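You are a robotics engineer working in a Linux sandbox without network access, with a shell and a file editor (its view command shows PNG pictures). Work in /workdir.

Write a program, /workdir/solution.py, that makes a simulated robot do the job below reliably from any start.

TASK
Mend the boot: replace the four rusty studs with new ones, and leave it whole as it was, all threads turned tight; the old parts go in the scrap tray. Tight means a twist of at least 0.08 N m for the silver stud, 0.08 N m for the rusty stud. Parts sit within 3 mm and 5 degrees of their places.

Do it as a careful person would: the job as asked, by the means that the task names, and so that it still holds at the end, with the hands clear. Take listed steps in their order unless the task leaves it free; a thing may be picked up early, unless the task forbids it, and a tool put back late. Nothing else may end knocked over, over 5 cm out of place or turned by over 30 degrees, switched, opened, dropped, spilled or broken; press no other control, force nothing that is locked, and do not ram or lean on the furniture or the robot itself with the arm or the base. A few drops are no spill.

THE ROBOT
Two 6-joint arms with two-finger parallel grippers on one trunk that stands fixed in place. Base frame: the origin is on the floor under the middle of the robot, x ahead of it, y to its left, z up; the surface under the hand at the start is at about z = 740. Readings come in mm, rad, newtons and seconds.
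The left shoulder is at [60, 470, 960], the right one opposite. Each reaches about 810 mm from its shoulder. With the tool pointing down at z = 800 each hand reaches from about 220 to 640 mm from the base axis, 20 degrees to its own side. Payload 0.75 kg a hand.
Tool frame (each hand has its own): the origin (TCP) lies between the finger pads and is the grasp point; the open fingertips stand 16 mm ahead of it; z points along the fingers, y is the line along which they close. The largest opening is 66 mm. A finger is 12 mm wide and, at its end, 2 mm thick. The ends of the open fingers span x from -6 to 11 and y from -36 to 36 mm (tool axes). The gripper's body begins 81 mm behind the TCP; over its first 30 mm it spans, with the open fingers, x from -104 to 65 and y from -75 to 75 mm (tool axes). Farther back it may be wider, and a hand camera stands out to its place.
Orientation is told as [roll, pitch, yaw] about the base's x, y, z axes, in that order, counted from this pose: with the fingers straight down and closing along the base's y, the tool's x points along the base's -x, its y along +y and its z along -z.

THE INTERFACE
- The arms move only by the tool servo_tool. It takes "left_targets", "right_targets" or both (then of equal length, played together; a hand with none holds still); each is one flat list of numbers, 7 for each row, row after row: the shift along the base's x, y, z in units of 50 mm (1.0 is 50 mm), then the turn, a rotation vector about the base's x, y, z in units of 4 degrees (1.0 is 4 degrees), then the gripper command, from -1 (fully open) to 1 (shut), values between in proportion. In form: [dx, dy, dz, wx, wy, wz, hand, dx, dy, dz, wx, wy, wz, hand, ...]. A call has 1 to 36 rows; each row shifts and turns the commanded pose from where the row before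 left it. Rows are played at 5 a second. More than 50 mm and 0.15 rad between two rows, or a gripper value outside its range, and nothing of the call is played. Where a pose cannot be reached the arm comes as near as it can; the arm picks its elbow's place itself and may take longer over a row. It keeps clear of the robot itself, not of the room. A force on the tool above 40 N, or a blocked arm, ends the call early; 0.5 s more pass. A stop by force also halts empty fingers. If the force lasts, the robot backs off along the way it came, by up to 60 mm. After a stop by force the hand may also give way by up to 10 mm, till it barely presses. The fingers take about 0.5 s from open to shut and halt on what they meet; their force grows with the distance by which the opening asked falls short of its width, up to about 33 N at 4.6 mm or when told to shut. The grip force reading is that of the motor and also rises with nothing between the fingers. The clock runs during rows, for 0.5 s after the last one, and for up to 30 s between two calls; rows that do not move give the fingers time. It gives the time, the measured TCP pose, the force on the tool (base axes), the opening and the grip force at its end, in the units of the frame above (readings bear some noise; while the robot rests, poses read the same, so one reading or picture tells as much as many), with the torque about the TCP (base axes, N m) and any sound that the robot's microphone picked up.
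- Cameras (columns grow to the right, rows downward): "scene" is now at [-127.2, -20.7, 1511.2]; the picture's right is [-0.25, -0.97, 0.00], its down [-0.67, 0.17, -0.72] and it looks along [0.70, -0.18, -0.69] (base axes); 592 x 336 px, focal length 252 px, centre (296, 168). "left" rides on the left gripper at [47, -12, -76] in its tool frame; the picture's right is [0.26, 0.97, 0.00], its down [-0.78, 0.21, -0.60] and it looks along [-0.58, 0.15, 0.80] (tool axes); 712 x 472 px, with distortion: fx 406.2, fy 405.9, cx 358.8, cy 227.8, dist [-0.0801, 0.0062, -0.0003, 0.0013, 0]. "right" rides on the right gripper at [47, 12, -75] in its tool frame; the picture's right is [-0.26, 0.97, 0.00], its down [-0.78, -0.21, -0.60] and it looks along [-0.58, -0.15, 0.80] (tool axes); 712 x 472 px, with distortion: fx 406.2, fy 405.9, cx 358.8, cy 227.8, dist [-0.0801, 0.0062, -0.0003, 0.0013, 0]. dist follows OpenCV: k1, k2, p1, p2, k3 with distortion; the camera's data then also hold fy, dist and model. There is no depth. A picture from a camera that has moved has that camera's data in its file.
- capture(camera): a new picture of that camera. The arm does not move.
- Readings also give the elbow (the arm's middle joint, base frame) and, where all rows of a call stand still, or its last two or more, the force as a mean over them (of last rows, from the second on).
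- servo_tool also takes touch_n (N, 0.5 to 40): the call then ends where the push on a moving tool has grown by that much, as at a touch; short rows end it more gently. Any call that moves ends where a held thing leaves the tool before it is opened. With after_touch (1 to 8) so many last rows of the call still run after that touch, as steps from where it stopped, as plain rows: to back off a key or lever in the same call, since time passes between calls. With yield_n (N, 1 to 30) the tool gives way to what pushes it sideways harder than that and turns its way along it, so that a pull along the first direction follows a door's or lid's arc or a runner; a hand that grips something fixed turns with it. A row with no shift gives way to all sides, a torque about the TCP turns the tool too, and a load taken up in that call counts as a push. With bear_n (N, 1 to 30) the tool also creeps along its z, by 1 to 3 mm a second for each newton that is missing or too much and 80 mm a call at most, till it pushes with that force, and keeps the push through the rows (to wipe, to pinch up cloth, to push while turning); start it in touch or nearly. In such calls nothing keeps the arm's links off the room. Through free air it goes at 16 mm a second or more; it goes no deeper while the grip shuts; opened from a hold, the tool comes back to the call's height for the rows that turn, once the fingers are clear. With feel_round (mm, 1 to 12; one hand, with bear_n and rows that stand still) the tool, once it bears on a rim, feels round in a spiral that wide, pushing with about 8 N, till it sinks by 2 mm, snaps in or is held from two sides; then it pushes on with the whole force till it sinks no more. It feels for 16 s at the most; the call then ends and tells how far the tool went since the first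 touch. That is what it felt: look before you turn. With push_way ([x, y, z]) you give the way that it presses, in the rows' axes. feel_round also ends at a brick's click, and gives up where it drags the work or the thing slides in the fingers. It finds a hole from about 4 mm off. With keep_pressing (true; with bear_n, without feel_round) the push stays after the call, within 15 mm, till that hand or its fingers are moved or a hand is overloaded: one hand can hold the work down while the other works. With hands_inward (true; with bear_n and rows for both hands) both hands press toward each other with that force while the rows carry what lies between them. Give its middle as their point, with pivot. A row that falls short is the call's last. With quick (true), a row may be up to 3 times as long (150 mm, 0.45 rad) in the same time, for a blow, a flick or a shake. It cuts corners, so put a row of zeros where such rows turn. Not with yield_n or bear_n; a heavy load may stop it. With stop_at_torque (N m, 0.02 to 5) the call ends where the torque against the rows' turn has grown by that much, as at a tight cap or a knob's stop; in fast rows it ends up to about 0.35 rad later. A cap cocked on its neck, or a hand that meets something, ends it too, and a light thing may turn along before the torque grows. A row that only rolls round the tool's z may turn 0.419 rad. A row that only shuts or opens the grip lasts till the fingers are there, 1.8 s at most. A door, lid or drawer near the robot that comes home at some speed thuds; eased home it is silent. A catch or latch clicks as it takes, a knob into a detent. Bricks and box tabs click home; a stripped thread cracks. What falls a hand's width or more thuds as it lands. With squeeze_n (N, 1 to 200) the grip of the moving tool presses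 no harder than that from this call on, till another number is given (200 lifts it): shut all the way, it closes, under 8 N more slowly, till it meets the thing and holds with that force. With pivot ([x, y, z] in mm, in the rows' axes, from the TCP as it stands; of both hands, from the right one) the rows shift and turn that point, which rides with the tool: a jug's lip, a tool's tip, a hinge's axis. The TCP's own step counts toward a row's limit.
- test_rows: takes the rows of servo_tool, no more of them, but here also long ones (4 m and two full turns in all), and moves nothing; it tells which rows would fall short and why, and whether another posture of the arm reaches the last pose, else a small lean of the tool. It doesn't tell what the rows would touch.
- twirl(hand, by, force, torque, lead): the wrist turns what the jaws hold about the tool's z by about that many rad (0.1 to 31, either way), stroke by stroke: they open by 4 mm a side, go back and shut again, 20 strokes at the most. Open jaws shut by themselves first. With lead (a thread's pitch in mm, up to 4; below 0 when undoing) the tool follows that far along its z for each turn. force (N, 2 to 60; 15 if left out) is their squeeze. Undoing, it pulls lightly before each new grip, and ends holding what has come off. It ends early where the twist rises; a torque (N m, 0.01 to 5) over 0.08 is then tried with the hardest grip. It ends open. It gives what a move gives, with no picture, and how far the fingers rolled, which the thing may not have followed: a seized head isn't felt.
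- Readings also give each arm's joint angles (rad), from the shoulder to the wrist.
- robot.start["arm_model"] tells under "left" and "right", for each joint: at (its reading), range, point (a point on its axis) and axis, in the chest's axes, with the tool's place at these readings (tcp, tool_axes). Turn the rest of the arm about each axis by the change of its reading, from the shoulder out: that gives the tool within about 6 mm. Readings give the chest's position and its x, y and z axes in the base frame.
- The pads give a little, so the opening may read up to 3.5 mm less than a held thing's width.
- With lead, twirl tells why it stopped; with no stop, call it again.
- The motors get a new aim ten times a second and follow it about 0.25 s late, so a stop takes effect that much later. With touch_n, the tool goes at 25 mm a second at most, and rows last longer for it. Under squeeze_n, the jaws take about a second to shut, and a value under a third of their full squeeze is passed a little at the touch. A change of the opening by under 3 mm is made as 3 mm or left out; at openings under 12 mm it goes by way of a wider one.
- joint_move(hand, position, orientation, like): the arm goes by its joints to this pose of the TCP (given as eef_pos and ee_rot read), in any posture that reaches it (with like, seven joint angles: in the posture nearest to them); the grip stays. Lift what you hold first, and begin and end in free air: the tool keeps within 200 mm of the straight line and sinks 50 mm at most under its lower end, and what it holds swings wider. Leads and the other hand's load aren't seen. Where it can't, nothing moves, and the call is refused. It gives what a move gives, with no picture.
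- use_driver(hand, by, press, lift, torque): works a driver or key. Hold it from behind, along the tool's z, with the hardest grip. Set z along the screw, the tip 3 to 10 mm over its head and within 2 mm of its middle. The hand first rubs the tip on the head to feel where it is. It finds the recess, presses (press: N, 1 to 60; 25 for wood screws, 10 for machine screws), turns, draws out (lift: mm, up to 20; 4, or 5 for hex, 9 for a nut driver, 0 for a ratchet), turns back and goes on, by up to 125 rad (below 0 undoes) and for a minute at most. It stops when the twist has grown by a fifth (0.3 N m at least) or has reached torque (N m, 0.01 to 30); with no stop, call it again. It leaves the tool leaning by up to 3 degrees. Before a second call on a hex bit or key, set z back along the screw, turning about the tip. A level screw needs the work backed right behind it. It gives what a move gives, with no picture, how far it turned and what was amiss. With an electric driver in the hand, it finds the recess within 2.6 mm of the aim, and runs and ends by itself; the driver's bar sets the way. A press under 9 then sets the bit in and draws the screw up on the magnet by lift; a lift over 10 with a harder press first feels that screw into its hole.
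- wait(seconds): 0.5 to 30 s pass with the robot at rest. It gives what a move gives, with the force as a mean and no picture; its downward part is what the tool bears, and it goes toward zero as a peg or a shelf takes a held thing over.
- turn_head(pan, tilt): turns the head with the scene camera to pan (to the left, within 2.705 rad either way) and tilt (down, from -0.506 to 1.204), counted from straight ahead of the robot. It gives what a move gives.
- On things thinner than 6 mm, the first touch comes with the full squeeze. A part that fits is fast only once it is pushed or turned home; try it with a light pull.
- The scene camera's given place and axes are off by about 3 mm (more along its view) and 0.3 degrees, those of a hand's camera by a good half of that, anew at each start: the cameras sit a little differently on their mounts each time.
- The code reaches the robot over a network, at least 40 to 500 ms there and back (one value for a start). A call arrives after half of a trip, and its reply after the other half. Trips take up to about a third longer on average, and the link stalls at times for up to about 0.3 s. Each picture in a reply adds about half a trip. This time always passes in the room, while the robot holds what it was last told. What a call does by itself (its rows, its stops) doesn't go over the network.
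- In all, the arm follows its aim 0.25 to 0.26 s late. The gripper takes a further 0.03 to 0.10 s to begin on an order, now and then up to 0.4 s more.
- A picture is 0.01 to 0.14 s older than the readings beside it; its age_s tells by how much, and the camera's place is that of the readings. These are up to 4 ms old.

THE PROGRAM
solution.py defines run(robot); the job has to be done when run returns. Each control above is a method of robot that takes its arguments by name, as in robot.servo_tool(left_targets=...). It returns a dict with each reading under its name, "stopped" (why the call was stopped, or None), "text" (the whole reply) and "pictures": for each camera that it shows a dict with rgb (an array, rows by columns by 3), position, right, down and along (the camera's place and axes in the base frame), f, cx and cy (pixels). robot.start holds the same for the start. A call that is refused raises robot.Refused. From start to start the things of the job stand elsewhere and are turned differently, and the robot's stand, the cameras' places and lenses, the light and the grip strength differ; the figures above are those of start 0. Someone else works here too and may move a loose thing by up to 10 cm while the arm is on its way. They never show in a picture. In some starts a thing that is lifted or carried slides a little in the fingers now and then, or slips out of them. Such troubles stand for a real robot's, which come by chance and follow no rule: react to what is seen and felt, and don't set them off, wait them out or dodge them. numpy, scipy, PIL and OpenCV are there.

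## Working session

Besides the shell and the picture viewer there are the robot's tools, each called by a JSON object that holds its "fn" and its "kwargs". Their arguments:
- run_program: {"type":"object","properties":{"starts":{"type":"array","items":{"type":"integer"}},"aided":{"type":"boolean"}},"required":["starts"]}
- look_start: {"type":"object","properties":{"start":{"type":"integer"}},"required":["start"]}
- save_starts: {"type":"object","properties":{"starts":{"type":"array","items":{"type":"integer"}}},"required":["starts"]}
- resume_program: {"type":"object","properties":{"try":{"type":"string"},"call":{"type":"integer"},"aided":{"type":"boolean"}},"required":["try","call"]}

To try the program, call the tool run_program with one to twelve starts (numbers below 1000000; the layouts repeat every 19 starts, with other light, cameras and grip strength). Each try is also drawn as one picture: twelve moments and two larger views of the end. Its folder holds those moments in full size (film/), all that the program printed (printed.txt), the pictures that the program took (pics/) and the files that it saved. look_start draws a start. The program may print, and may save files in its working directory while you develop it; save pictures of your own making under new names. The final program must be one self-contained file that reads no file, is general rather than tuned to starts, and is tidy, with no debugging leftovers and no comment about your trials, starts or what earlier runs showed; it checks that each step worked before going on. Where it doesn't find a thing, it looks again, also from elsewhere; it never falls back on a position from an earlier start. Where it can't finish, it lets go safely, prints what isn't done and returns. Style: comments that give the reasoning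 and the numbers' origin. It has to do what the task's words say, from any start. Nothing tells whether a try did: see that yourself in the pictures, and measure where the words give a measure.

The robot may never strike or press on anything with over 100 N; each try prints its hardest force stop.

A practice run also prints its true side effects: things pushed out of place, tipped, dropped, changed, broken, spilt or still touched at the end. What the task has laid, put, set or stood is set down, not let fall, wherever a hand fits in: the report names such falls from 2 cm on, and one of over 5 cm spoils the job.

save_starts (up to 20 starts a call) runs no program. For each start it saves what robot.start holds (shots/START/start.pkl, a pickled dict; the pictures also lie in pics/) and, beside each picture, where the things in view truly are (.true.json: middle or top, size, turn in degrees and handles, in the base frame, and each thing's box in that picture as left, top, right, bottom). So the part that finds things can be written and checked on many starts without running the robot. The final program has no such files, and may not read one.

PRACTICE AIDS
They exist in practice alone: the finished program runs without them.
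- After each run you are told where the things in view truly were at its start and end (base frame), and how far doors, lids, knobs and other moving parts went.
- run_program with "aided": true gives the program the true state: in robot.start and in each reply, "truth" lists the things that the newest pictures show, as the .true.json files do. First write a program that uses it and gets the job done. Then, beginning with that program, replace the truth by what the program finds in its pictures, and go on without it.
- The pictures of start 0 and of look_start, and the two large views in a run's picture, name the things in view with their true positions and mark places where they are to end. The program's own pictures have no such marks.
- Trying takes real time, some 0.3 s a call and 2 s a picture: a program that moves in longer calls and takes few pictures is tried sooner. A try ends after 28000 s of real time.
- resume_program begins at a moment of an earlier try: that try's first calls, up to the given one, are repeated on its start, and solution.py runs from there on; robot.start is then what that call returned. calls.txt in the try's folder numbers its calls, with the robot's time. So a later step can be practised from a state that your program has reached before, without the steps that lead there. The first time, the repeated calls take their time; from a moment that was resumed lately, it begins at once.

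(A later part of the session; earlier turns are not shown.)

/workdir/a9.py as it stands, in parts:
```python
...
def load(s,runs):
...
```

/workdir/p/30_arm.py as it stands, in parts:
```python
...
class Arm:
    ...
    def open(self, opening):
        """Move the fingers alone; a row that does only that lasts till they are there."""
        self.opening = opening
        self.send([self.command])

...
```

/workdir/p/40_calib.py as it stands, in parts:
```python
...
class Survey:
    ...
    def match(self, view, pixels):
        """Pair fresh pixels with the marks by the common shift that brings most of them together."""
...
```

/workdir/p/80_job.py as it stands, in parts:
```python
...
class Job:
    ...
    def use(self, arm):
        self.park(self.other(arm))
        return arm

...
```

```bash
cd /workdir && ls && cat src/e14.py && ls runs 2>/dev/null | tail -30; cat o.sh w.sh sm.sh mk.sh
```

```text
a1.py
a10.py
a11.py
a2.py
a3.py
a4.py
a5.py
a6.py
a7.py
a8.py
a9.py
b1.py
b2.py
b3.py
b4.py
b5.py
b6.py
b7.py
b8.py
c1.py
c2.py
c3.py
c4.py
cal1.pkl
cal2.pkl
cal8.pkl
cr.py
cr2.py
cr3.py
crop.py
d1.py
d2.py
ed.py
f1.py
f2.py
f3.py
fl.py
holes.pkl
kin0.py
lg.py
mk.sh
mont.py
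o.sh
off.py
p
p_old1
p_old2
p_old3
pics
pk.py
plot.py
pt.py
rc2.pkl
rc6.pkl
rc8.pkl
runs
shots
sm.sh
solution.py
src
start0
top.txt
tq.py
tr.py
v
w.sh
LIMIT=2100
def start2(self,boxes):
    arm=self.arm;rng=np.random.default_rng(STATE['n'])
    first=min(self.span[1]-.1,.9)
    def over(point,up=UP):
        axes=self.pose(first)[:3,:3];return frame(turn_between(axes@arm.held.axis,up)@axes,point,arm.held.centre)
    arm.shut();H=arm.held
    for i in range(400):
        if i%10==0 or not arm.in_step:
            travel(arm,frame(over(self.home)[:3,:3],self.home,arm.held.centre+[9,0,34]),boxes)
            view=self.sight(0.,12.)
            if not check_grip(view) or angle_between(arm.held.axis,self.pose(0)[2,:3])>2*ASKEW or arm.held.centre[0]<-.5: raise Mishap('shifted')
            lean=(0,3.5)[rng.integers(2)];up=direction(np.radians(lean),rng.uniform(0,TURN))
            arm.move(over(self.home+22*UP,up),8)
        step,r=(1.2,3.5)[rng.integers(2)],rng.uniform(0,1)**1.5*5
        goal=over(self.home+9.5*UP+r*direction(np.pi/2,rng.uniform(0,TURN))+.7*direction(np.pi/2,self.outward),up);res='ok';ph='move'
        try:
            arm.move(goal,4);ph='feel';arm.feel(-10,3.,step);c=carry(arm.pose,arm.held.centre-9.4*arm.held.axis)-self.home;ph='up'
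            arm.move(shifted(arm.pose,8*UP),4,rest=0,learn=0)
        except Mishap as m:
            res=ph+('_F' if arm.held else '_X')
            A=Arm(arm.robot,'right');A.offsets,A.rise=arm.offsets,arm.rise;A.reply=[e for e in LOG if e['call']!='capture'][-2]['r']
            c=carry(goal if ph=='move' else A.pose,H.centre-9.4*H.axis)-self.home
            if not arm.held: note('PECK',lean,step,c,np.degrees(self.tilt),res);raise
        note('PECK',lean,step,c,np.degrees(self.tilt),res);H=arm.held
Seat.start=start2
024_start14
024_start15
024_start16
024_start18
024_start2
024_start3
024_start5
024_start6
024_start9
025_start57
025_start58
025_start60
025_start61
025_start63
025_start64
025_start67
025_start68
025_start69
025_start70
025_start72
025_start74
026_start67
027_start1
027_start12
027_start16
027_start31
027_start5
027_start50
027_start67
027_start69
#!/bin/bash
# compact view of a run's notes
sed -e 's/, /,/g; s/\]\s*\[/][/g; s/  */ /g' runs/$1/out.txt | cut -c1-${2:-130}
#!/bin/bash
# w.sh RUN from to [width] [exclude-regex]
./o.sh $1 ${4:-140} | awk -v a=$2 -v b=$3 '{n=substr($1,2)+0; if(n>0&&n>=a&&n<=b)print}' | grep -v -E "s\] (${5:-square|agrees})" | sed -E 's/^\[([0-9]+) [0-9]+s\]/\1/'
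#!/bin/bash
# summary of a batch
for d in runs/$1_*; do echo "== ${d#runs/} picks $(grep -c '] pick' $d/out.txt) pecks $(grep -c '] peck' $d/out.txt) | $(tail -1 $d/out.txt | tr -dc '0-9,;')"; grep MISHAP $d/out.txt | cut -d' ' -f4- | cut -c1-70 | sort | uniq -c | tr -s ' '; done
#!/bin/bash
cat p/*.py "$@" src/dev.py src/guard.py > solution.py && python -c "import solution"
```

```bash
cd /workdir && cat p/55_thread.py
```

```text
# ---------------------------------------------------------------------------- turning a stud
TURN = 2 * np.pi
PITCH, THREAD_TURNS = 0.82, 6.0        # measured: a stud rises by 4.9 mm before it comes off
CLEAR_GAP = 30.0                       # 4.5 mm a side round the boss
TIGHT = 0.14                           # N m: the task's 0.08 and twice the reading's noise


def grip_point(tilt, depth):
    """Where the barrel's middle lies in a tool that leans by tilt against the stud's axis.

    The fingers' lowest corner reaches `depth` below that middle, and the more they lean, the
    nearer it is to the axis, so that most of the barrel's flat stays covered."""
    c, s = np.cos(tilt), np.sin(tilt)
    beside = 4.85 * max(1 - tilt / 0.75, 0)
    return np.array([8.2 - c * beside - s * depth, 0, FINGERTIP + s * beside - c * depth])


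class Seat:
    """One threaded seat. Its stud is turned stroke by stroke, with a look before each new grip.

    twirl only rolls round the tool's z, but far seats are out of an upright hand's reach. So
    the hand leans as much as it must, and swings round the stud's axis as far as it then can."""

    def __init__(self, arm, home):
        self.arm, self.centre, self.kind, self.tight = arm, home.copy(), "rusty", False
        self.undone = 0.0                      # turns away from home, as counted

    @property
    def home(self):
        return np.r_[self.centre[:2], SEAT]

    @property
    def height(self):
        return self.centre[2] - SEAT

    def plan(self):
        """Choose the lean that gives the longest stroke; gives a held stud's axis in the tool."""
        self.outward = bearing(self.centre - self.arm.shoulder)
        swings, spans = np.arange(-2.8, 2.81, 0.05), {}
        for bend in (0.6, 0.5, 0.4, 0.3):
            for self.tilt in [0.0155, *np.arange(0.13, 0.74, 0.06)]:  # 0.0155 has the wrist on the stud's axis
                fine = [swing for swing in swings if self.arm.room(self.pose(swing), bend) > 0]
                if len(fine) > 16:
                    spans[self.tilt] = (fine[0], fine[-1])
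            if spans:
                break
        else:
            raise Trouble("a stud of the boot is out of reach")
        self.tilt = max(spans, key=lambda tilt: np.ptp(spans[tilt]) - 0.9 * tilt)
        self.span = spans[self.tilt]
        return self.pose(0)[2, :3]

    def pose(self, swing):
        depth = np.clip(2.0 + 0.6 * self.height, 2.0, 3.5)
        return frame(attitude(self.outward + swing, self.tilt), self.centre, grip_point(self.tilt, depth))

    def sight(self, trust=0.35, reach=5.0):
        """Update the stud's place from a picture. Its size there tells the height only roughly."""
        view = self.arm.look()
        seen, score = spot(view, (SEATED if self.height < 0.5 else LOOSE)[self.kind], self.centre, reach)
        note("  sight", seen - self.centre, score, "h", self.height, "n", self.undone, nearest_truth(self.centre))
        if score < 0.4:
            if self.kind != "empty" and spot(view, SEATED["empty"], self.home, reach)[1] > 0.7:
                kind, self.kind, self.centre = self.kind, "empty", self.home
                raise Dropped(kind, self.home)
            raise Mishap("a seat of the boot is not where it was")
        self.centre = view.on_level(view.pixels(seen), self.centre[2] + trust * (seen[2] - self.centre[2]))[0]
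        return view

    def approach(self, swing, boxes):
        arm = self.arm
        note("approach", self.kind, self.centre, norm((self.centre - arm.shoulder)[:2]), np.degrees(self.tilt), np.degrees(self.span))
        arm.opening, self.swing = CLEAR_GAP, swing
        travel(arm, shifted(self.pose(swing), 30 * UP), boxes)
        self.sight(0.0, 12.0)
        arm.move(shifted(self.pose(swing), 14 * UP), 8, rest=0, learn=0)
        arm.move(shifted(self.pose(swing), UP), 6)

    def take(self, swing):
        """Let go, swing back and grip the barrel anew."""
        arm = self.arm
        if arm.opening == 0:
            arm.opening = CLEAR_GAP
            swings = self.swing + self.arc(swing - self.swing)
            arm.follow([arm.joints] + [arm.joints_for(self.pose(a)) for a in swings], quick=True)
        self.swing = swing
        for attempt in range(4):
            self.sight()
            miss = arm.settle(self.pose(swing), 1.5, 4)
            gap = arm.shut()
            note("  take", miss, gap, carry(inverse(arm.pose), self.centre) - carry(inverse(self.pose(swing)), self.centre))
            # The opening reads 16 to 17 on the barrel, 19 on the boss under it, and less on its upper edge.
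            if 15.5 - attempt < gap < 18.3:
                return
            arm.open(CLEAR_GAP)
            self.centre[2] += 1.2 * np.sign(gap - 17)
        raise Mishap("the fingers do not get hold of a stud's barrel")

    def arc(self, angle, pace=0.4):
        return angle * eased(abs(angle) / min(pace, 0.4 if self.tilt < 0.05 else 0.3, 0.1 / np.sin(self.tilt)))

    def turn(self, angle, pace=0.4, **options):
        """Turn the gripped stud, above 0 undoing it; says whether stop_at_torque ended the turn."""
        arm, start = self.arm, self.arm.pose
        axis = unit(carry(start, -HAND * UP) - self.centre)           # through the wrist, so the arm may rest
        axis = axis if angle_between(axis, UP) < 0.025 else UP
        held, lead = carry(inverse(start), self.centre), PITCH / TURN * UP
        path = [frame(turn(axis * a) @ start[:3, :3], self.centre + lead * a, held) for a in self.arc(angle, pace)]
        # The boot stands free, and it wanders off if the hand takes any of its weight.
        stopped = arm.follow([arm.joints_for(pose) for pose in path], rest=0, learn=0, bear=3, quick=not options, **options)
        if stopped:
            angle = turn_vector(arm.pose @ inverse(start))[2]
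        self.swing, self.undone = self.swing + angle, self.undone + angle / TURN
        self.centre[2] = max(self.centre[2] + lead[2] * angle, SEAT - 1)
        note("  turn", angle, carry(arm.pose, held) - self.centre, arm.reading("wrist_force"), arm.reading("wrist_torque")[2], arm.gap)
        return stopped

    def comes_off(self):
        """Pull with 4 N, well short of the 12 N or more that lift the boot's stand."""
        before = self.arm.command
        if not self.arm.feel(3.5, 4.0):
            return True
        self.arm.send([before])
        return False

    def unscrew(self, boxes):
        """Ends with the rusty stud in the hand, above the boot."""
        arm = self.arm
        self.plan()
        low, high = self.span
        self.approach(low, boxes)
        for _ in range(int(9 * TURN / (high - low))):
            self.take(low)
            self.turn(high - low)
            stud = Stud(self.kind, self.centre, UP).carried(inverse(arm.pose))
            if (self.undone > THREAD_TURNS - 0.15 or self.height > 5.5) and self.comes_off():
                arm.held, self.kind, self.centre = stud, "empty", self.home
                arm.move(shifted(arm.pose, 25 * UP), 6)
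                return
        raise Mishap("a rusty stud does not come off")

    def start(self, boxes):
        """Set the held stud's stem into the socket and turn it until the thread has caught.

        The stem goes in from about 1 mm off. Where it doesn't, the touch has at least told the
        boss's height, which fixes the socket's place on its line of sight; then it is tried all round."""
        arm = self.arm
        self.swing = min(self.span[1] - 0.1, 0.9)
        first = self.swing

        def over(point):
            axes = self.pose(first)[:3, :3]
            return frame(turn_between(axes @ arm.held.axis, UP) @ axes, point, arm.held.centre)
        touch, rings = SEAT + 5.4, [(0, 2), (1.6, 6), (3.0, 10)]      # the stud's middle with its stem on the boss
        tries = [radius * direction(np.pi / 2, self.outward + TURN * k / count) for radius, count in rings for k in range(count)]
        lookout = frame(over(self.home)[:3, :3], self.home, arm.held.centre + [9, 0, 34])   # the socket shows beside the stud
        arm.shut()
        travel(arm, lookout, boxes)
        for count, aside in enumerate(tries):
            if count % 4 == 0:
                if count:
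                    arm.move(shifted(arm.pose, 15 * UP), 8, rest=0, learn=0)
                    arm.move(lookout, 8, rest=2)
                view = self.sight(0.0, 12.0)
                pixel = view.pixels(self.home - 4 * UP)
                if not check_grip(view) or angle_between(arm.held.axis, self.pose(0)[2, :3]) > 2 * ASKEW:
                    raise Mishap("the new stud has shifted in the fingers")
            socket = view.on_level(pixel, touch - 9.4)[0]
            goal = over(socket + aside + 14.5 * UP)
            if count % 4 == 0:
                arm.move(shifted(goal, 12 * UP), 8)
            arm.move(shifted(goal, 2.5 * UP), 8)
            arm.move(goal, 2)
            miss = arm.settle(goal, 0.7)
            arm.feel(-9, 4.0)
            self.centre, self.swing, self.undone = carry(arm.pose, arm.held.centre), first, THREAD_TURNS
            note("peck", count, miss, self.centre - socket, self.height, peek(arm))
            touch += (self.centre[2] - touch) / (count + 1)
            try:
                self.turn(-0.8)
                if not self.comes_off():
                    arm.held, self.kind = None, "new"
                    self.centre[2] = (self.centre[2] + SEAT + PITCH * self.undone) / 2
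                    return
            finally:
                if self.kind == "empty":
                    self.centre = np.r_[socket[:2], SEAT]
        raise Mishap("the new stud's thread does not catch")

    def screw_home(self, boxes):
        """Long strokes while the thread runs free; a slipping grip would drag the boot, so the
        last ones are slow and stop at the torque. Two such stops in a row count as tight."""
        arm = self.arm
        if arm.opening:
            self.plan()
            self.approach(self.span[1], boxes)
        (low, high), stops = self.span, 0
        for _ in range(int(8 * TURN / (high - low)) + 8):
            free = (self.undone - 0.2) * TURN
            if free > 0.3:
                self.take(high)
                self.turn(-min(high - low, free))
                continue
            swing = min(high, 0.5 if stops else 1.2)
            self.take(swing)
            stops = stops + 1 if self.turn(max(low, -swing) - swing, 0.08, stop_at_torque=TIGHT) else 0
            if stops:
                arm.open(CLEAR_GAP)
                arm.move(shifted(arm.pose, 30 * UP), 8)
                if stops > 1:
                    self.tight = True
                    return
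                self.approach(min(high, 0.5), boxes)
        raise Mishap("a new stud does not get tight")
```

```bash
cd /workdir && cat > pe.py <<'E'
import re,glob,numpy as np,sys
R=[]
for d in sorted(glob.glob('runs/%s_*'%sys.argv[1])):
    rows=[]
    for l in open(d+'/out.txt'):
        m=re.match(r'\[(\d+) (\d+)s\] PECK (\S+) (\S+) \[(.*)\] (\S+) (\S+)',l)
        if m:
            c=[float(x) for x in m[5].replace(',',' ').split()]
            rows.append((int(m[1]),float(m[3]),float(m[4]),*c,float(m[6]),m[7]))
    print(d,len(rows),''.join('.' if r[-1]=='ok' else r[-1][0].upper() if r[-1][-1]=='F' else 'X' for r in rows))
    R+= [(d,)+r for r in rows]
import pickle;pickle.dump(R,open('/tmp/pe.pkl','wb'))
E
python pe.py 027; cat p/30_arm.py
```

```text
runs/027_start1 209 ...............................X..F...................................................F..U.....................F..........U.......................................F..........................F...................
runs/027_start12 20 ....................
runs/027_start16 90 ..........................................................................................
runs/027_start31 182 ............F............F................................................................F...............................................................................X...U.......
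runs/027_start5 20 ....................
runs/027_start50 116 .............F......................................................................................................
runs/027_start67 170 ...U........................U...F...................................................F.....................................................................................
runs/027_start69 77 ....F.F...............................F................UF....................
# ---------------------------------------------------------------------------- the arms
# Link lengths as robot.start["arm_model"] gives them; its third joint is a dummy.
UPPER_ARM, FOREARM, HAND = np.array([60.0, 0.0, 300.0]), 300.0, 199.7
SHOULDER = np.array([0, 1, 0, 0, 0, 0])        # the joint that lowers the whole arm
KINK = np.arctan2(UPPER_ARM[0], UPPER_ARM[2])


class Arm:
    """One arm, moved in true poses: its readings are corrected by what its camera has shown."""

    def __init__(self, robot, side):
        self.robot, self.side, self.reply = robot, side, robot.start
        model = robot.start["arm_model"][side]
        self.shoulder = np.round(np.add(model["point"][1], robot.start["chest position"]))
        self.low, self.high = np.delete(model["range"], 2, 0).T
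        self.sense = np.array([1, 1, 1, 1, 1, 1] if side == "right" else [-1, 1, 1, -1, 1, -1])
        self.offsets, self.rise = np.zeros(6), 0.0              # true minus read: joints, height
        self.given_mount = inverse(self.read_pose()) @ self.camera_pose(robot.start["pictures"][side])
        self.mount = self.given_mount
        self.trim = np.zeros((2, 6))            # what lead() has lately missed, going back and forth
        self.opening, self.held = FULL_GAP, None                # held: a loose stud, in the tool's axes
        self.tried = []                                         # grips taken for the present seat
        self.lose_step()

    # ---- kinematics
    def forward(self, joints):
        q = joints * self.sense
        upper = about_z(q[0]) @ about_y(q[1])
        fore = upper @ about_y(q[2])
        hand = fore @ about_z(q[3]) @ about_y(q[4]) @ about_z(q[5])
        return frame(hand, self.shoulder + upper @ UPPER_ARM + fore[:, 2] * FOREARM + hand[:, 2] * HAND)

    def backward(self, pose):
        """Joint angles for a pose, elbow up and wrist unflipped, whatever their limits."""
        wrist, upper = pose[:3, 3] - pose[:3, 2] * HAND - self.shoulder, norm(UPPER_ARM)
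        bend = np.arccos(np.clip((wrist @ wrist - upper ** 2 - FOREARM ** 2) / (2 * upper * FOREARM), -1, 1))
        lean = np.arctan2(norm(wrist[:2]), wrist[2]) - np.arctan2(FOREARM * np.sin(bend), upper + FOREARM * np.cos(bend))
        rest = (about_z(bearing(wrist)) @ about_y(lean + bend)).T @ pose[:3, :3]
        return self.sense * [bearing(wrist), lean - KINK, bend + KINK, bearing(rest[:, 2]),
                             np.arccos(np.clip(rest[2, 2], -1, 1)), np.arctan2(rest[2, 1], -rest[2, 0])]

    def true_pose(self, joints):
        return shifted(self.forward(joints + self.offsets), self.rise * UP)

    def joints_for(self, pose):
        return self.backward(shifted(pose, -self.rise * UP)) - self.offsets

    def room(self, pose, bend=0.55):
        """How far (rad) the pose is from the nearest limit; below 0 it is out of reach.

        With the elbow bent by less than `bend` the readings stray by up to 15 mm, and with a
        nearly straight wrist the two rolls swing about."""
        joints = self.joints_for(pose)
        return min((joints - self.low).min() - 0.03, (self.high - joints).min() - 0.03,
                   joints[2] - KINK - bend, joints[4] - 0.2)

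    # ---- readings
    def reading(self, name):
        return np.asarray(self.reply[f"{self.side}_{name}"], float)

    def read_pose(self):
        return frame(Rotation.from_euler("xyz", self.reading("ee_rot")).as_matrix() @ DOWNWARD, self.reading("eef_pos"))

    @staticmethod
    def camera_pose(picture):
        axes = np.array([picture["right"], picture["down"], picture["along"]]).T
        return frame(turn(turn_vector(axes)), np.asarray(picture["position"], float))

    @property
    def joints(self):
        return self.backward(self.read_pose())

    @property
    def pose(self):
        return self.true_pose(self.joints)

    @property
    def gap(self):
        return float(self.reading("finger_gap"))

    @property
    def push(self):
        """The upward force on the tool, good to 1 N: the shoulder's friction hardly shows in its torque."""
        lever = (self.reading("eef_pos") - self.shoulder) / 1000
        torque = np.cross(lever, self.reading("wrist_force")) + self.reading("wrist_torque")
        return torque @ np.cross(lever, UP) / (lever[:2] @ lever[:2])

    def look(self):
        picture = self.robot.capture(camera=self.side)["pictures"][self.side]
        return View(self, picture, self.backward(self.camera_pose(picture) @ inverse(self.given_mount)), self.gap)

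    # ---- moving
    def lead(self, q, heading):
        """How far the command must lie beyond the angles q to bring the soft joints there.

        Sag and friction (mrad) were fitted to free moves; both grow with the weight on a joint."""
        fore = np.sin(q[1] + q[2])
        hand = fore * np.cos(q[4]) + np.cos(q[1] + q[2]) * np.sin(q[4]) * np.cos(q[3])
        shoulder, elbow = 0.5 * np.sin(q[1] + KINK) + 0.4 * fore + 0.1 * hand, 0.75 * fore + 0.25 * hand
        sag = np.array([0, 28 * shoulder, 11 * elbow, -15 * fore * np.sin(q[3]) * np.sin(q[4]), 9 * hand, 0])
        friction = np.array([2.5, 21 * abs(shoulder), 7 * elbow, 2.5, 4, 2.5])
        return (friction * heading - sag) / 1000 + (self.trim * [1 - heading, 1 + heading]).mean(0)

    def lose_step(self):
        """At first and after any stop, the motors' aim is only known to be one that holds the arm still."""
        self.command, self.in_step = self.joints + self.lead(self.joints, np.zeros(6)), False

    def get_in_step(self):
        """Rows are steps from the commanded pose, and an error in it makes the hand wobble as it
        rolls. joint_move sets it outright."""
        if not self.in_step:
            command = np.clip(self.command, self.low + 0.15, self.high - [0.15, 0.02, 0.15, 0.15, 0.15, 0.15])
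            pose = self.forward(command)
            with contextlib.suppress(self.robot.Refused):
                self.reply = self.robot.joint_move(
                    hand=self.side, position=pose[:3, 3].tolist(), like=np.insert(command, 2, 0).tolist(),
                    orientation=Rotation.from_matrix(pose[:3, :3] @ DOWNWARD).as_euler("xyz").tolist())
                self.command, self.in_step = command, True
                if self.reply["stopped"]:
                    self.lose_step()

    def send(self, commands, **options):
        """Play commanded joint angles as rows of servo_tool; says whether stop_at_torque ended them."""
        rows, last, grip = [], self.forward(self.command), 1 - 2 * self.opening / FULL_GAP
        for command in commands:
            pose = self.forward(command)
            step, spin = (pose - last)[:3, 3], turn_vector(pose @ inverse(last))
            parts = int(max(norm(step) / 48, norm(spin) / 0.145) / (3 if options.get("quick") else 1)) + 1
            rows += [[*step / parts / 50, *np.degrees(spin) / parts / 4, grip]] * parts
            last = pose
        self.command = commands[-1]
        for first in range(0, len(rows), 36):
            targets = {f"{self.side}_targets": np.ravel(rows[first:first + 36]).tolist()}
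            self.reply = self.robot.servo_tool(**targets, **options)
            stopped = self.reply["stopped"] or ("the arm fell short" if "out of reach" in self.reply["text"] else "")
            if stopped:
                self.lose_step()
            if self.held and (self.gap < 10 or "left the tool" in stopped):
                kind, self.held = self.held.kind, None
                raise Dropped(kind, self.pose[:3, 3])
            if stopped:
                if "stop_at_torque" in options and "torque" in stopped:
                    return True
                raise Mishap(stopped)
        return False

    def follow(self, path, rest=1, learn=0.35, bear=0.0, **options):
        """Go through these joint angles, leading each command across its joint's friction band.

        `learn` is the share of the final miss that goes into the trim; 0 for moves in contact.
        With `bear` the hand bears down by about so many newtons on the way."""
        last, command, heading, commands = self.joints, self.command, SHOULDER * (bear > 0), []
        if bear:
            command = last + self.lead(last, heading)
        for joints in path:
            # Turning a joint back for less than the 1.5 mrad by which every move scatters only adds noise.
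            moves = (abs(joints - last) > 0.0015) | ((joints - last) * heading > 0)
            heading, last = np.where(moves, np.sign(joints - last), heading), np.where(moves, joints, last)
            command = np.where(heading != 0, last + self.lead(last, heading), command)
            commands.append(command + SHOULDER * bear / 400)           # it gives by 1/400 rad a newton
        stopped = self.send(commands[:-1] + [command] * (1 + rest), **options)
        note_lag(self, last, heading, learn and not stopped, path)
        if self.in_step:
            miss = learn * np.clip(last - self.joints, -0.015, 0.015)
            self.trim = np.clip(self.trim + miss * [heading < 0, heading > 0], -0.04, 0.04)
        return stopped

    def move(self, goal, speed=12.0, **options):
        """Go straight to the goal at `speed` mm a row at the most."""
        start = self.pose
        rows = max(norm((goal - start)[:3, 3]) / speed, norm(turn_vector(goal @ inverse(start))) / 0.1)
        return self.follow([self.joints_for(blend(start, goal, share)) for share in eased(rows)], **options)

    def swing(self, start, goal):
        """Joint angles from one pose to another, evenly in the joints and so never out of reach."""
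        a, b = self.joints_for(start), self.joints_for(goal)
        return [a + (b - a) * share for share in eased(max(abs(b - a) / [0.08, 0.08, 0.11, 0.18, 0.18, 0.3]))]

    def settle(self, goal, within, tries=6):
        """Correct until the fingertips are at the goal; gives what is left of the miss.

        A correction scatters too and may spoil a fair result, so more is allowed with each."""
        for attempt in range(tries + 1):
            miss = norm(carry(self.pose, FINGERTIP * UP) - carry(goal, FINGERTIP * UP))
            if miss < within * (1 + 0.2 * attempt) or attempt == tries or self.push > 10:
                return miss
            self.follow([self.joints_for(goal)], learn=0.5)

    def feel(self, way, force, step=2.0):
        """Go up (way > 0) or down by the shoulder alone; says whether that force was met on the way."""
        start, tip = self.joints, carry(self.pose, FINGERTIP * UP)
        heading, lever = -np.sign(way) * SHOULDER, norm((tip - self.shoulder)[:2])
        for far in np.arange(1, 3 + (abs(way) + 2 * force) // step) * step:    # the arm gives up to 2 mm a newton
            goal = start + heading * far / lever
            self.send([np.where(heading, goal + self.lead(goal, heading), self.command)] * 2)
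            gone = carry(self.pose, FINGERTIP * UP) - tip
            note("  feel", far, gone, self.push, self.gap)
            if self.push * heading[1] > force:
                return True
            if gone[2] / way > 1:
                break
        return False

    def open(self, opening):
        """Move the fingers alone; a row that does only that lasts till they are there."""
        self.opening = opening
        self.send([self.command])

    def shut(self, squeeze=200):
        self.opening = 0
        self.send([self.command], squeeze_n=squeeze)
        return self.gap


def eased(rows):
    """Shares of a way that is `rows` long at full speed, with a gentle start and end."""
    steps = np.r_[0.25, 0.6, np.ones(int(max(rows - 0.7, 0))), 0.6, 0.25] if rows > 0.5 else np.ones(2)
    return np.cumsum(steps) / steps.sum()
```

```bash
cd /workdir && cat > pe2.py <<'E'
import pickle,numpy as np
R=pickle.load(open('/tmp/pe.pkl','rb'))
for r in R:
    if r[-1]!='ok': print(r[0][-7:],r[1],'lean',r[2],'step',r[3],'r %.1f'%np.hypot(r[4],r[5]),r[4:7],r[7],r[8])
import collections
for key,f in [('lean',lambda r:r[2]),('step',lambda r:r[3]),('r',lambda r:int(np.hypot(r[4],r[5]))),('run',lambda r:(r[0][-7:],r[7]))]:
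    C=collections.defaultdict(lambda:[0,0])
    for r in R: C[f(r)][0]+=r[-1]!='ok';C[f(r)][1]+=1
    print(key,sorted(C.items()))
import matplotlib;matplotlib.use('Agg');import matplotlib.pyplot as p
f,a=p.subplots(2,4,figsize=(14,7))
for ax,d in zip(a.ravel(),sorted({r[0] for r in R})):
    S=[r for r in R if r[0]==d];X=np.array([r[4:7] for r in S])
    s=ax.scatter(X[:,0],X[:,1],c=X[:,2],s=14,cmap='jet');p.colorbar(s)
    B=np.array([r[-1]!='ok' for r in S]);ax.scatter(X[B,0],X[B,1],marker='x',c='k',s=90);ax.set_title(d[-7:]);ax.set_xlim(-7,7);ax.set_ylim(-7,7)
p.tight_layout();p.savefig('v/a.png',dpi=80)
E
python pe2.py
```

```text
_start1 356 lean 3.5 step 1.2 r 1.5 (0.78, 1.29, -0.75) 17.76 feel_X
_start1 401 lean 3.5 step 1.2 r 4.2 (4.23, -0.01, -1.96) 17.76 feel_F
_start1 794 lean 0.0 step 3.5 r 1.8 (1.67, -0.64, 0.23) 14.32 feel_F
_start1 814 lean 3.5 step 1.2 r 1.0 (-0.61, -0.77, -4.26) 14.32 up_F
_start1 927 lean 0.0 step 1.2 r 1.8 (1.59, -0.93, -5.19) 14.32 feel_F
_start1 1005 lean 3.5 step 1.2 r 0.7 (0.66, 0.33, -6.68) 14.32 up_F
_start1 1332 lean 0.0 step 1.2 r 1.8 (1.01, 1.51, -1.03) 24.64 feel_F
_start1 1487 lean 3.5 step 3.5 r 1.9 (1.89, -0.03, -0.42) 24.64 feel_F
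start31 281 lean 0.0 step 3.5 r 1.3 (1.28, 0.3, 0.11) 0.89 feel_F
start31 350 lean 3.5 step 3.5 r 3.0 (2.62, 1.55, 0.87) 0.89 feel_F
start31 734 lean 3.5 step 3.5 r 2.5 (2.14, 1.34, -2.28) 0.89 feel_F
start31 1303 lean 0.0 step 1.2 r 1.1 (-1.11, 0.03, 0.59) 0.89 feel_X
start31 1346 lean 0.0 step 1.2 r 2.9 (2.57, -1.38, -2.55) 0.89 up_F
start50 233 lean 3.5 step 3.5 r 1.1 (-0.39, 1.01, -4.44) 0.89 feel_F
start67 211 lean 3.5 step 3.5 r 3.2 (2.86, -1.51, -4.68) 0.89 up_F
start67 348 lean 0.0 step 3.5 r 2.9 (2.91, -0.28, -3.78) 0.89 up_F
start67 371 lean 3.5 step 3.5 r 0.8 (0.75, -0.12, 0.77) 0.89 feel_F
start67 696 lean 0.0 step 3.5 r 3.2 (3.06, 0.9, -2.95) 0.89 feel_F
start69 234 lean 3.5 step 1.2 r 1.3 (1.31, 0.22, -2.17) 0.89 feel_F
start69 244 lean 3.5 step 3.5 r 3.1 (2.72, 1.54, -1.33) 0.89 feel_F
start69 417 lean 0.0 step 3.5 r 0.7 (-0.27, 0.69, 0.85) 0.89 feel_F
start69 518 lean 0.0 step 3.5 r 5.1 (5.08, -0.38, -3.1) 0.89 up_F
start69 525 lean 3.5 step 3.5 r 2.0 (-0.86, 1.78, -1.7) 0.89 feel_F
lean [(0.0, [10, 507]), (3.5, [13, 377])]
step [(1.2, [9, 417]), (3.5, [14, 467])]
r [(0, [4, 171]), (1, [10, 174]), (2, [3, 141]), (3, [4, 129]), (4, [1, 97]), (5, [1, 65]), (6, [0, 40]), (7, [0, 29]), (8, [0, 16]), (9, [0, 5]), (10, [0, 4]), (11, [0, 2]), (12, [0, 2]), (13, [0, 3]), (14, [0, 3]), (15, [0, 2]), (17, [0, 1])]
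run [(('_start1', 14.32), [4, 110]), (('_start1', 17.76), [2, 52]), (('_start1', 24.64), [2, 47]), (('_start5', 7.45), [0, 20]), (('start12', 0.89), [0, 20]), (('start16', 41.83), [0, 90]), (('start31', 0.89), [5, 182]), (('start50', 0.89), [1, 116]), (('start67', 0.89), [4, 170]), (('start69', 0.89), [5, 77])]Traceback (most recent call last):
  File "/workdir/pe2.py", line 10, in <module>
    import matplotlib;matplotlib.use('Agg');import matplotlib.pyplot as p
    ^^^^^^^^^^^^^^^^^
ModuleNotFoundError: No module named 'matplotlib'
```

```bash
cd /workdir && cat > pe2.py <<'E'
import pickle,numpy as np,cv2
R=pickle.load(open('/tmp/pe.pkl','rb'))
im=np.full((720,1440,3),255,np.uint8)
for k,d in enumerate(sorted({r[0] for r in R})):
    ox,oy=180+360*(k%4),180+360*(k//4)
    cv2.putText(im,d[-7:],(ox-170,oy-160),0,.6,(0,0,0),1)
    for r_ in (1,2,3,5): cv2.circle(im,(ox,oy),r_*25,(200,200,200),1)
    for r in R:
        if r[0]!=d or max(abs(r[4]),abs(r[5]))>7: continue
        c=cv2.applyColorMap(np.uint8([[np.clip((r[6]+8)/8*255,0,255)]]),cv2.COLORMAP_JET)[0,0].tolist()
        p=(int(ox+25*r[4]),int(oy-25*r[5]))
        cv2.circle(im,p,4,c,-1)
        if r[-1]!='ok': cv2.drawMarker(im,p,(0,0,0),cv2.MARKER_TILTED_CROSS,16,2)
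cv2.imwrite('v/a.png',im)
E
python pe2.py; for s in 12 16 5; do echo == $s; ./o.sh 027_start$s 150 | grep -v -E "feel|square|agrees" | awk '/PECK/{p=NR} {a[NR]=$0} END{for(i=p-4;i<=p+6;i++)print a[i]}'; done
```

```text
== 12
[279 434s] PECK 0 3.5 [-1.82,-3.61,-3.17] 0.89 ok
[288 444s] PECK 0 1.2 [5.72,1.39,-2.93] 0.89 ok
[292 450s] PECK 0 3.5 [-0.26,-0.46,-4.26] 0.89 ok
[295 454s] PECK 0 3.5 [-0.54,0.54,-4.35] 0.89 ok
[298 458s] PECK 0 3.5 [1.63,0.81,-2.89] 0.89 ok
[300 460s] sight [2.79,5.53,2.0] 0.24 h 0.0 n 6.24 ('s',[570,-276,900],177,7)
Looking again: a seat of the boot is not where it was.
[300 460s] MISHAP a seat of the boot is not where it was
[301 466s] STOP servo_tool stopped in row 12 (right hand): the held thing left the tool; the commanded pose is now the measured one
Looking again: a new stud has slipped away.
[301 466s] MISHAP a new stud has slipped away
== 16
[831 1254s] PECK 0 3.5 [1.13,-1.09,-4.65] 41.83 ok
[834 1259s] PECK 0 1.2 [1.1,-0.41,-4.61] 41.83 ok
[838 1264s] PECK 0 1.2 [4.87,4.88,-4.41] 41.83 ok
[842 1270s] PECK 0 1.2 [4.87,4.94,-4.31] 41.83 ok
[845 1274s] PECK 0 3.5 [5.19,3.15,-4.13] 41.83 ok
[846 1276s] STOP servo_tool stopped in row 5 (right hand): the force on the tool passed its limit at 40 N (the readings are from after the stop); the 
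Looking again: stopped in row 5 (right hand): the force on the tool passed its limit at 40 N (the readings are from after the stop); the commanded pos
[846 1276s] MISHAP stopped in row 5 (right hand): the force on the tool passed its limit at 40 N (the readings are from after the stop); the commanded
[849 1286s] STOP servo_tool stopped in row 18 (right hand): the force on the tool passed its limit at 65 N (the readings are from after the stop); the
Looking again: a new stud has slipped away.
[849 1286s] MISHAP a new stud has slipped away
== 5
[275 428s] PECK 3.5 1.2 [-0.14,-2.01,-4.8] 7.45 ok
[278 432s] PECK 3.5 3.5 [-0.42,-1.29,-4.43] 7.45 ok
[281 436s] PECK 3.5 3.5 [-1.02,-0.3,-3.94] 7.45 ok
[284 441s] PECK 3.5 3.5 [-1.18,-0.19,-3.82] 7.45 ok
[288 446s] PECK 3.5 3.5 [-0.46,3.42,-3.95] 7.45 ok
[290 448s] sight [4.73,1.52,-1.62] 0.26 h 0.0 n 6.46 ('s',[541,-172,876],-172,0)
Looking again: a seat of the boot is not where it was.
[290 448s] MISHAP a seat of the boot is not where it was
[292 455s] STOP servo_tool stopped in row 5 (right hand): the held thing left the tool; the commanded pose is now the measured one
Looking again: a new stud has slipped away.
[292 455s] MISHAP a new stud has slipped away
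```

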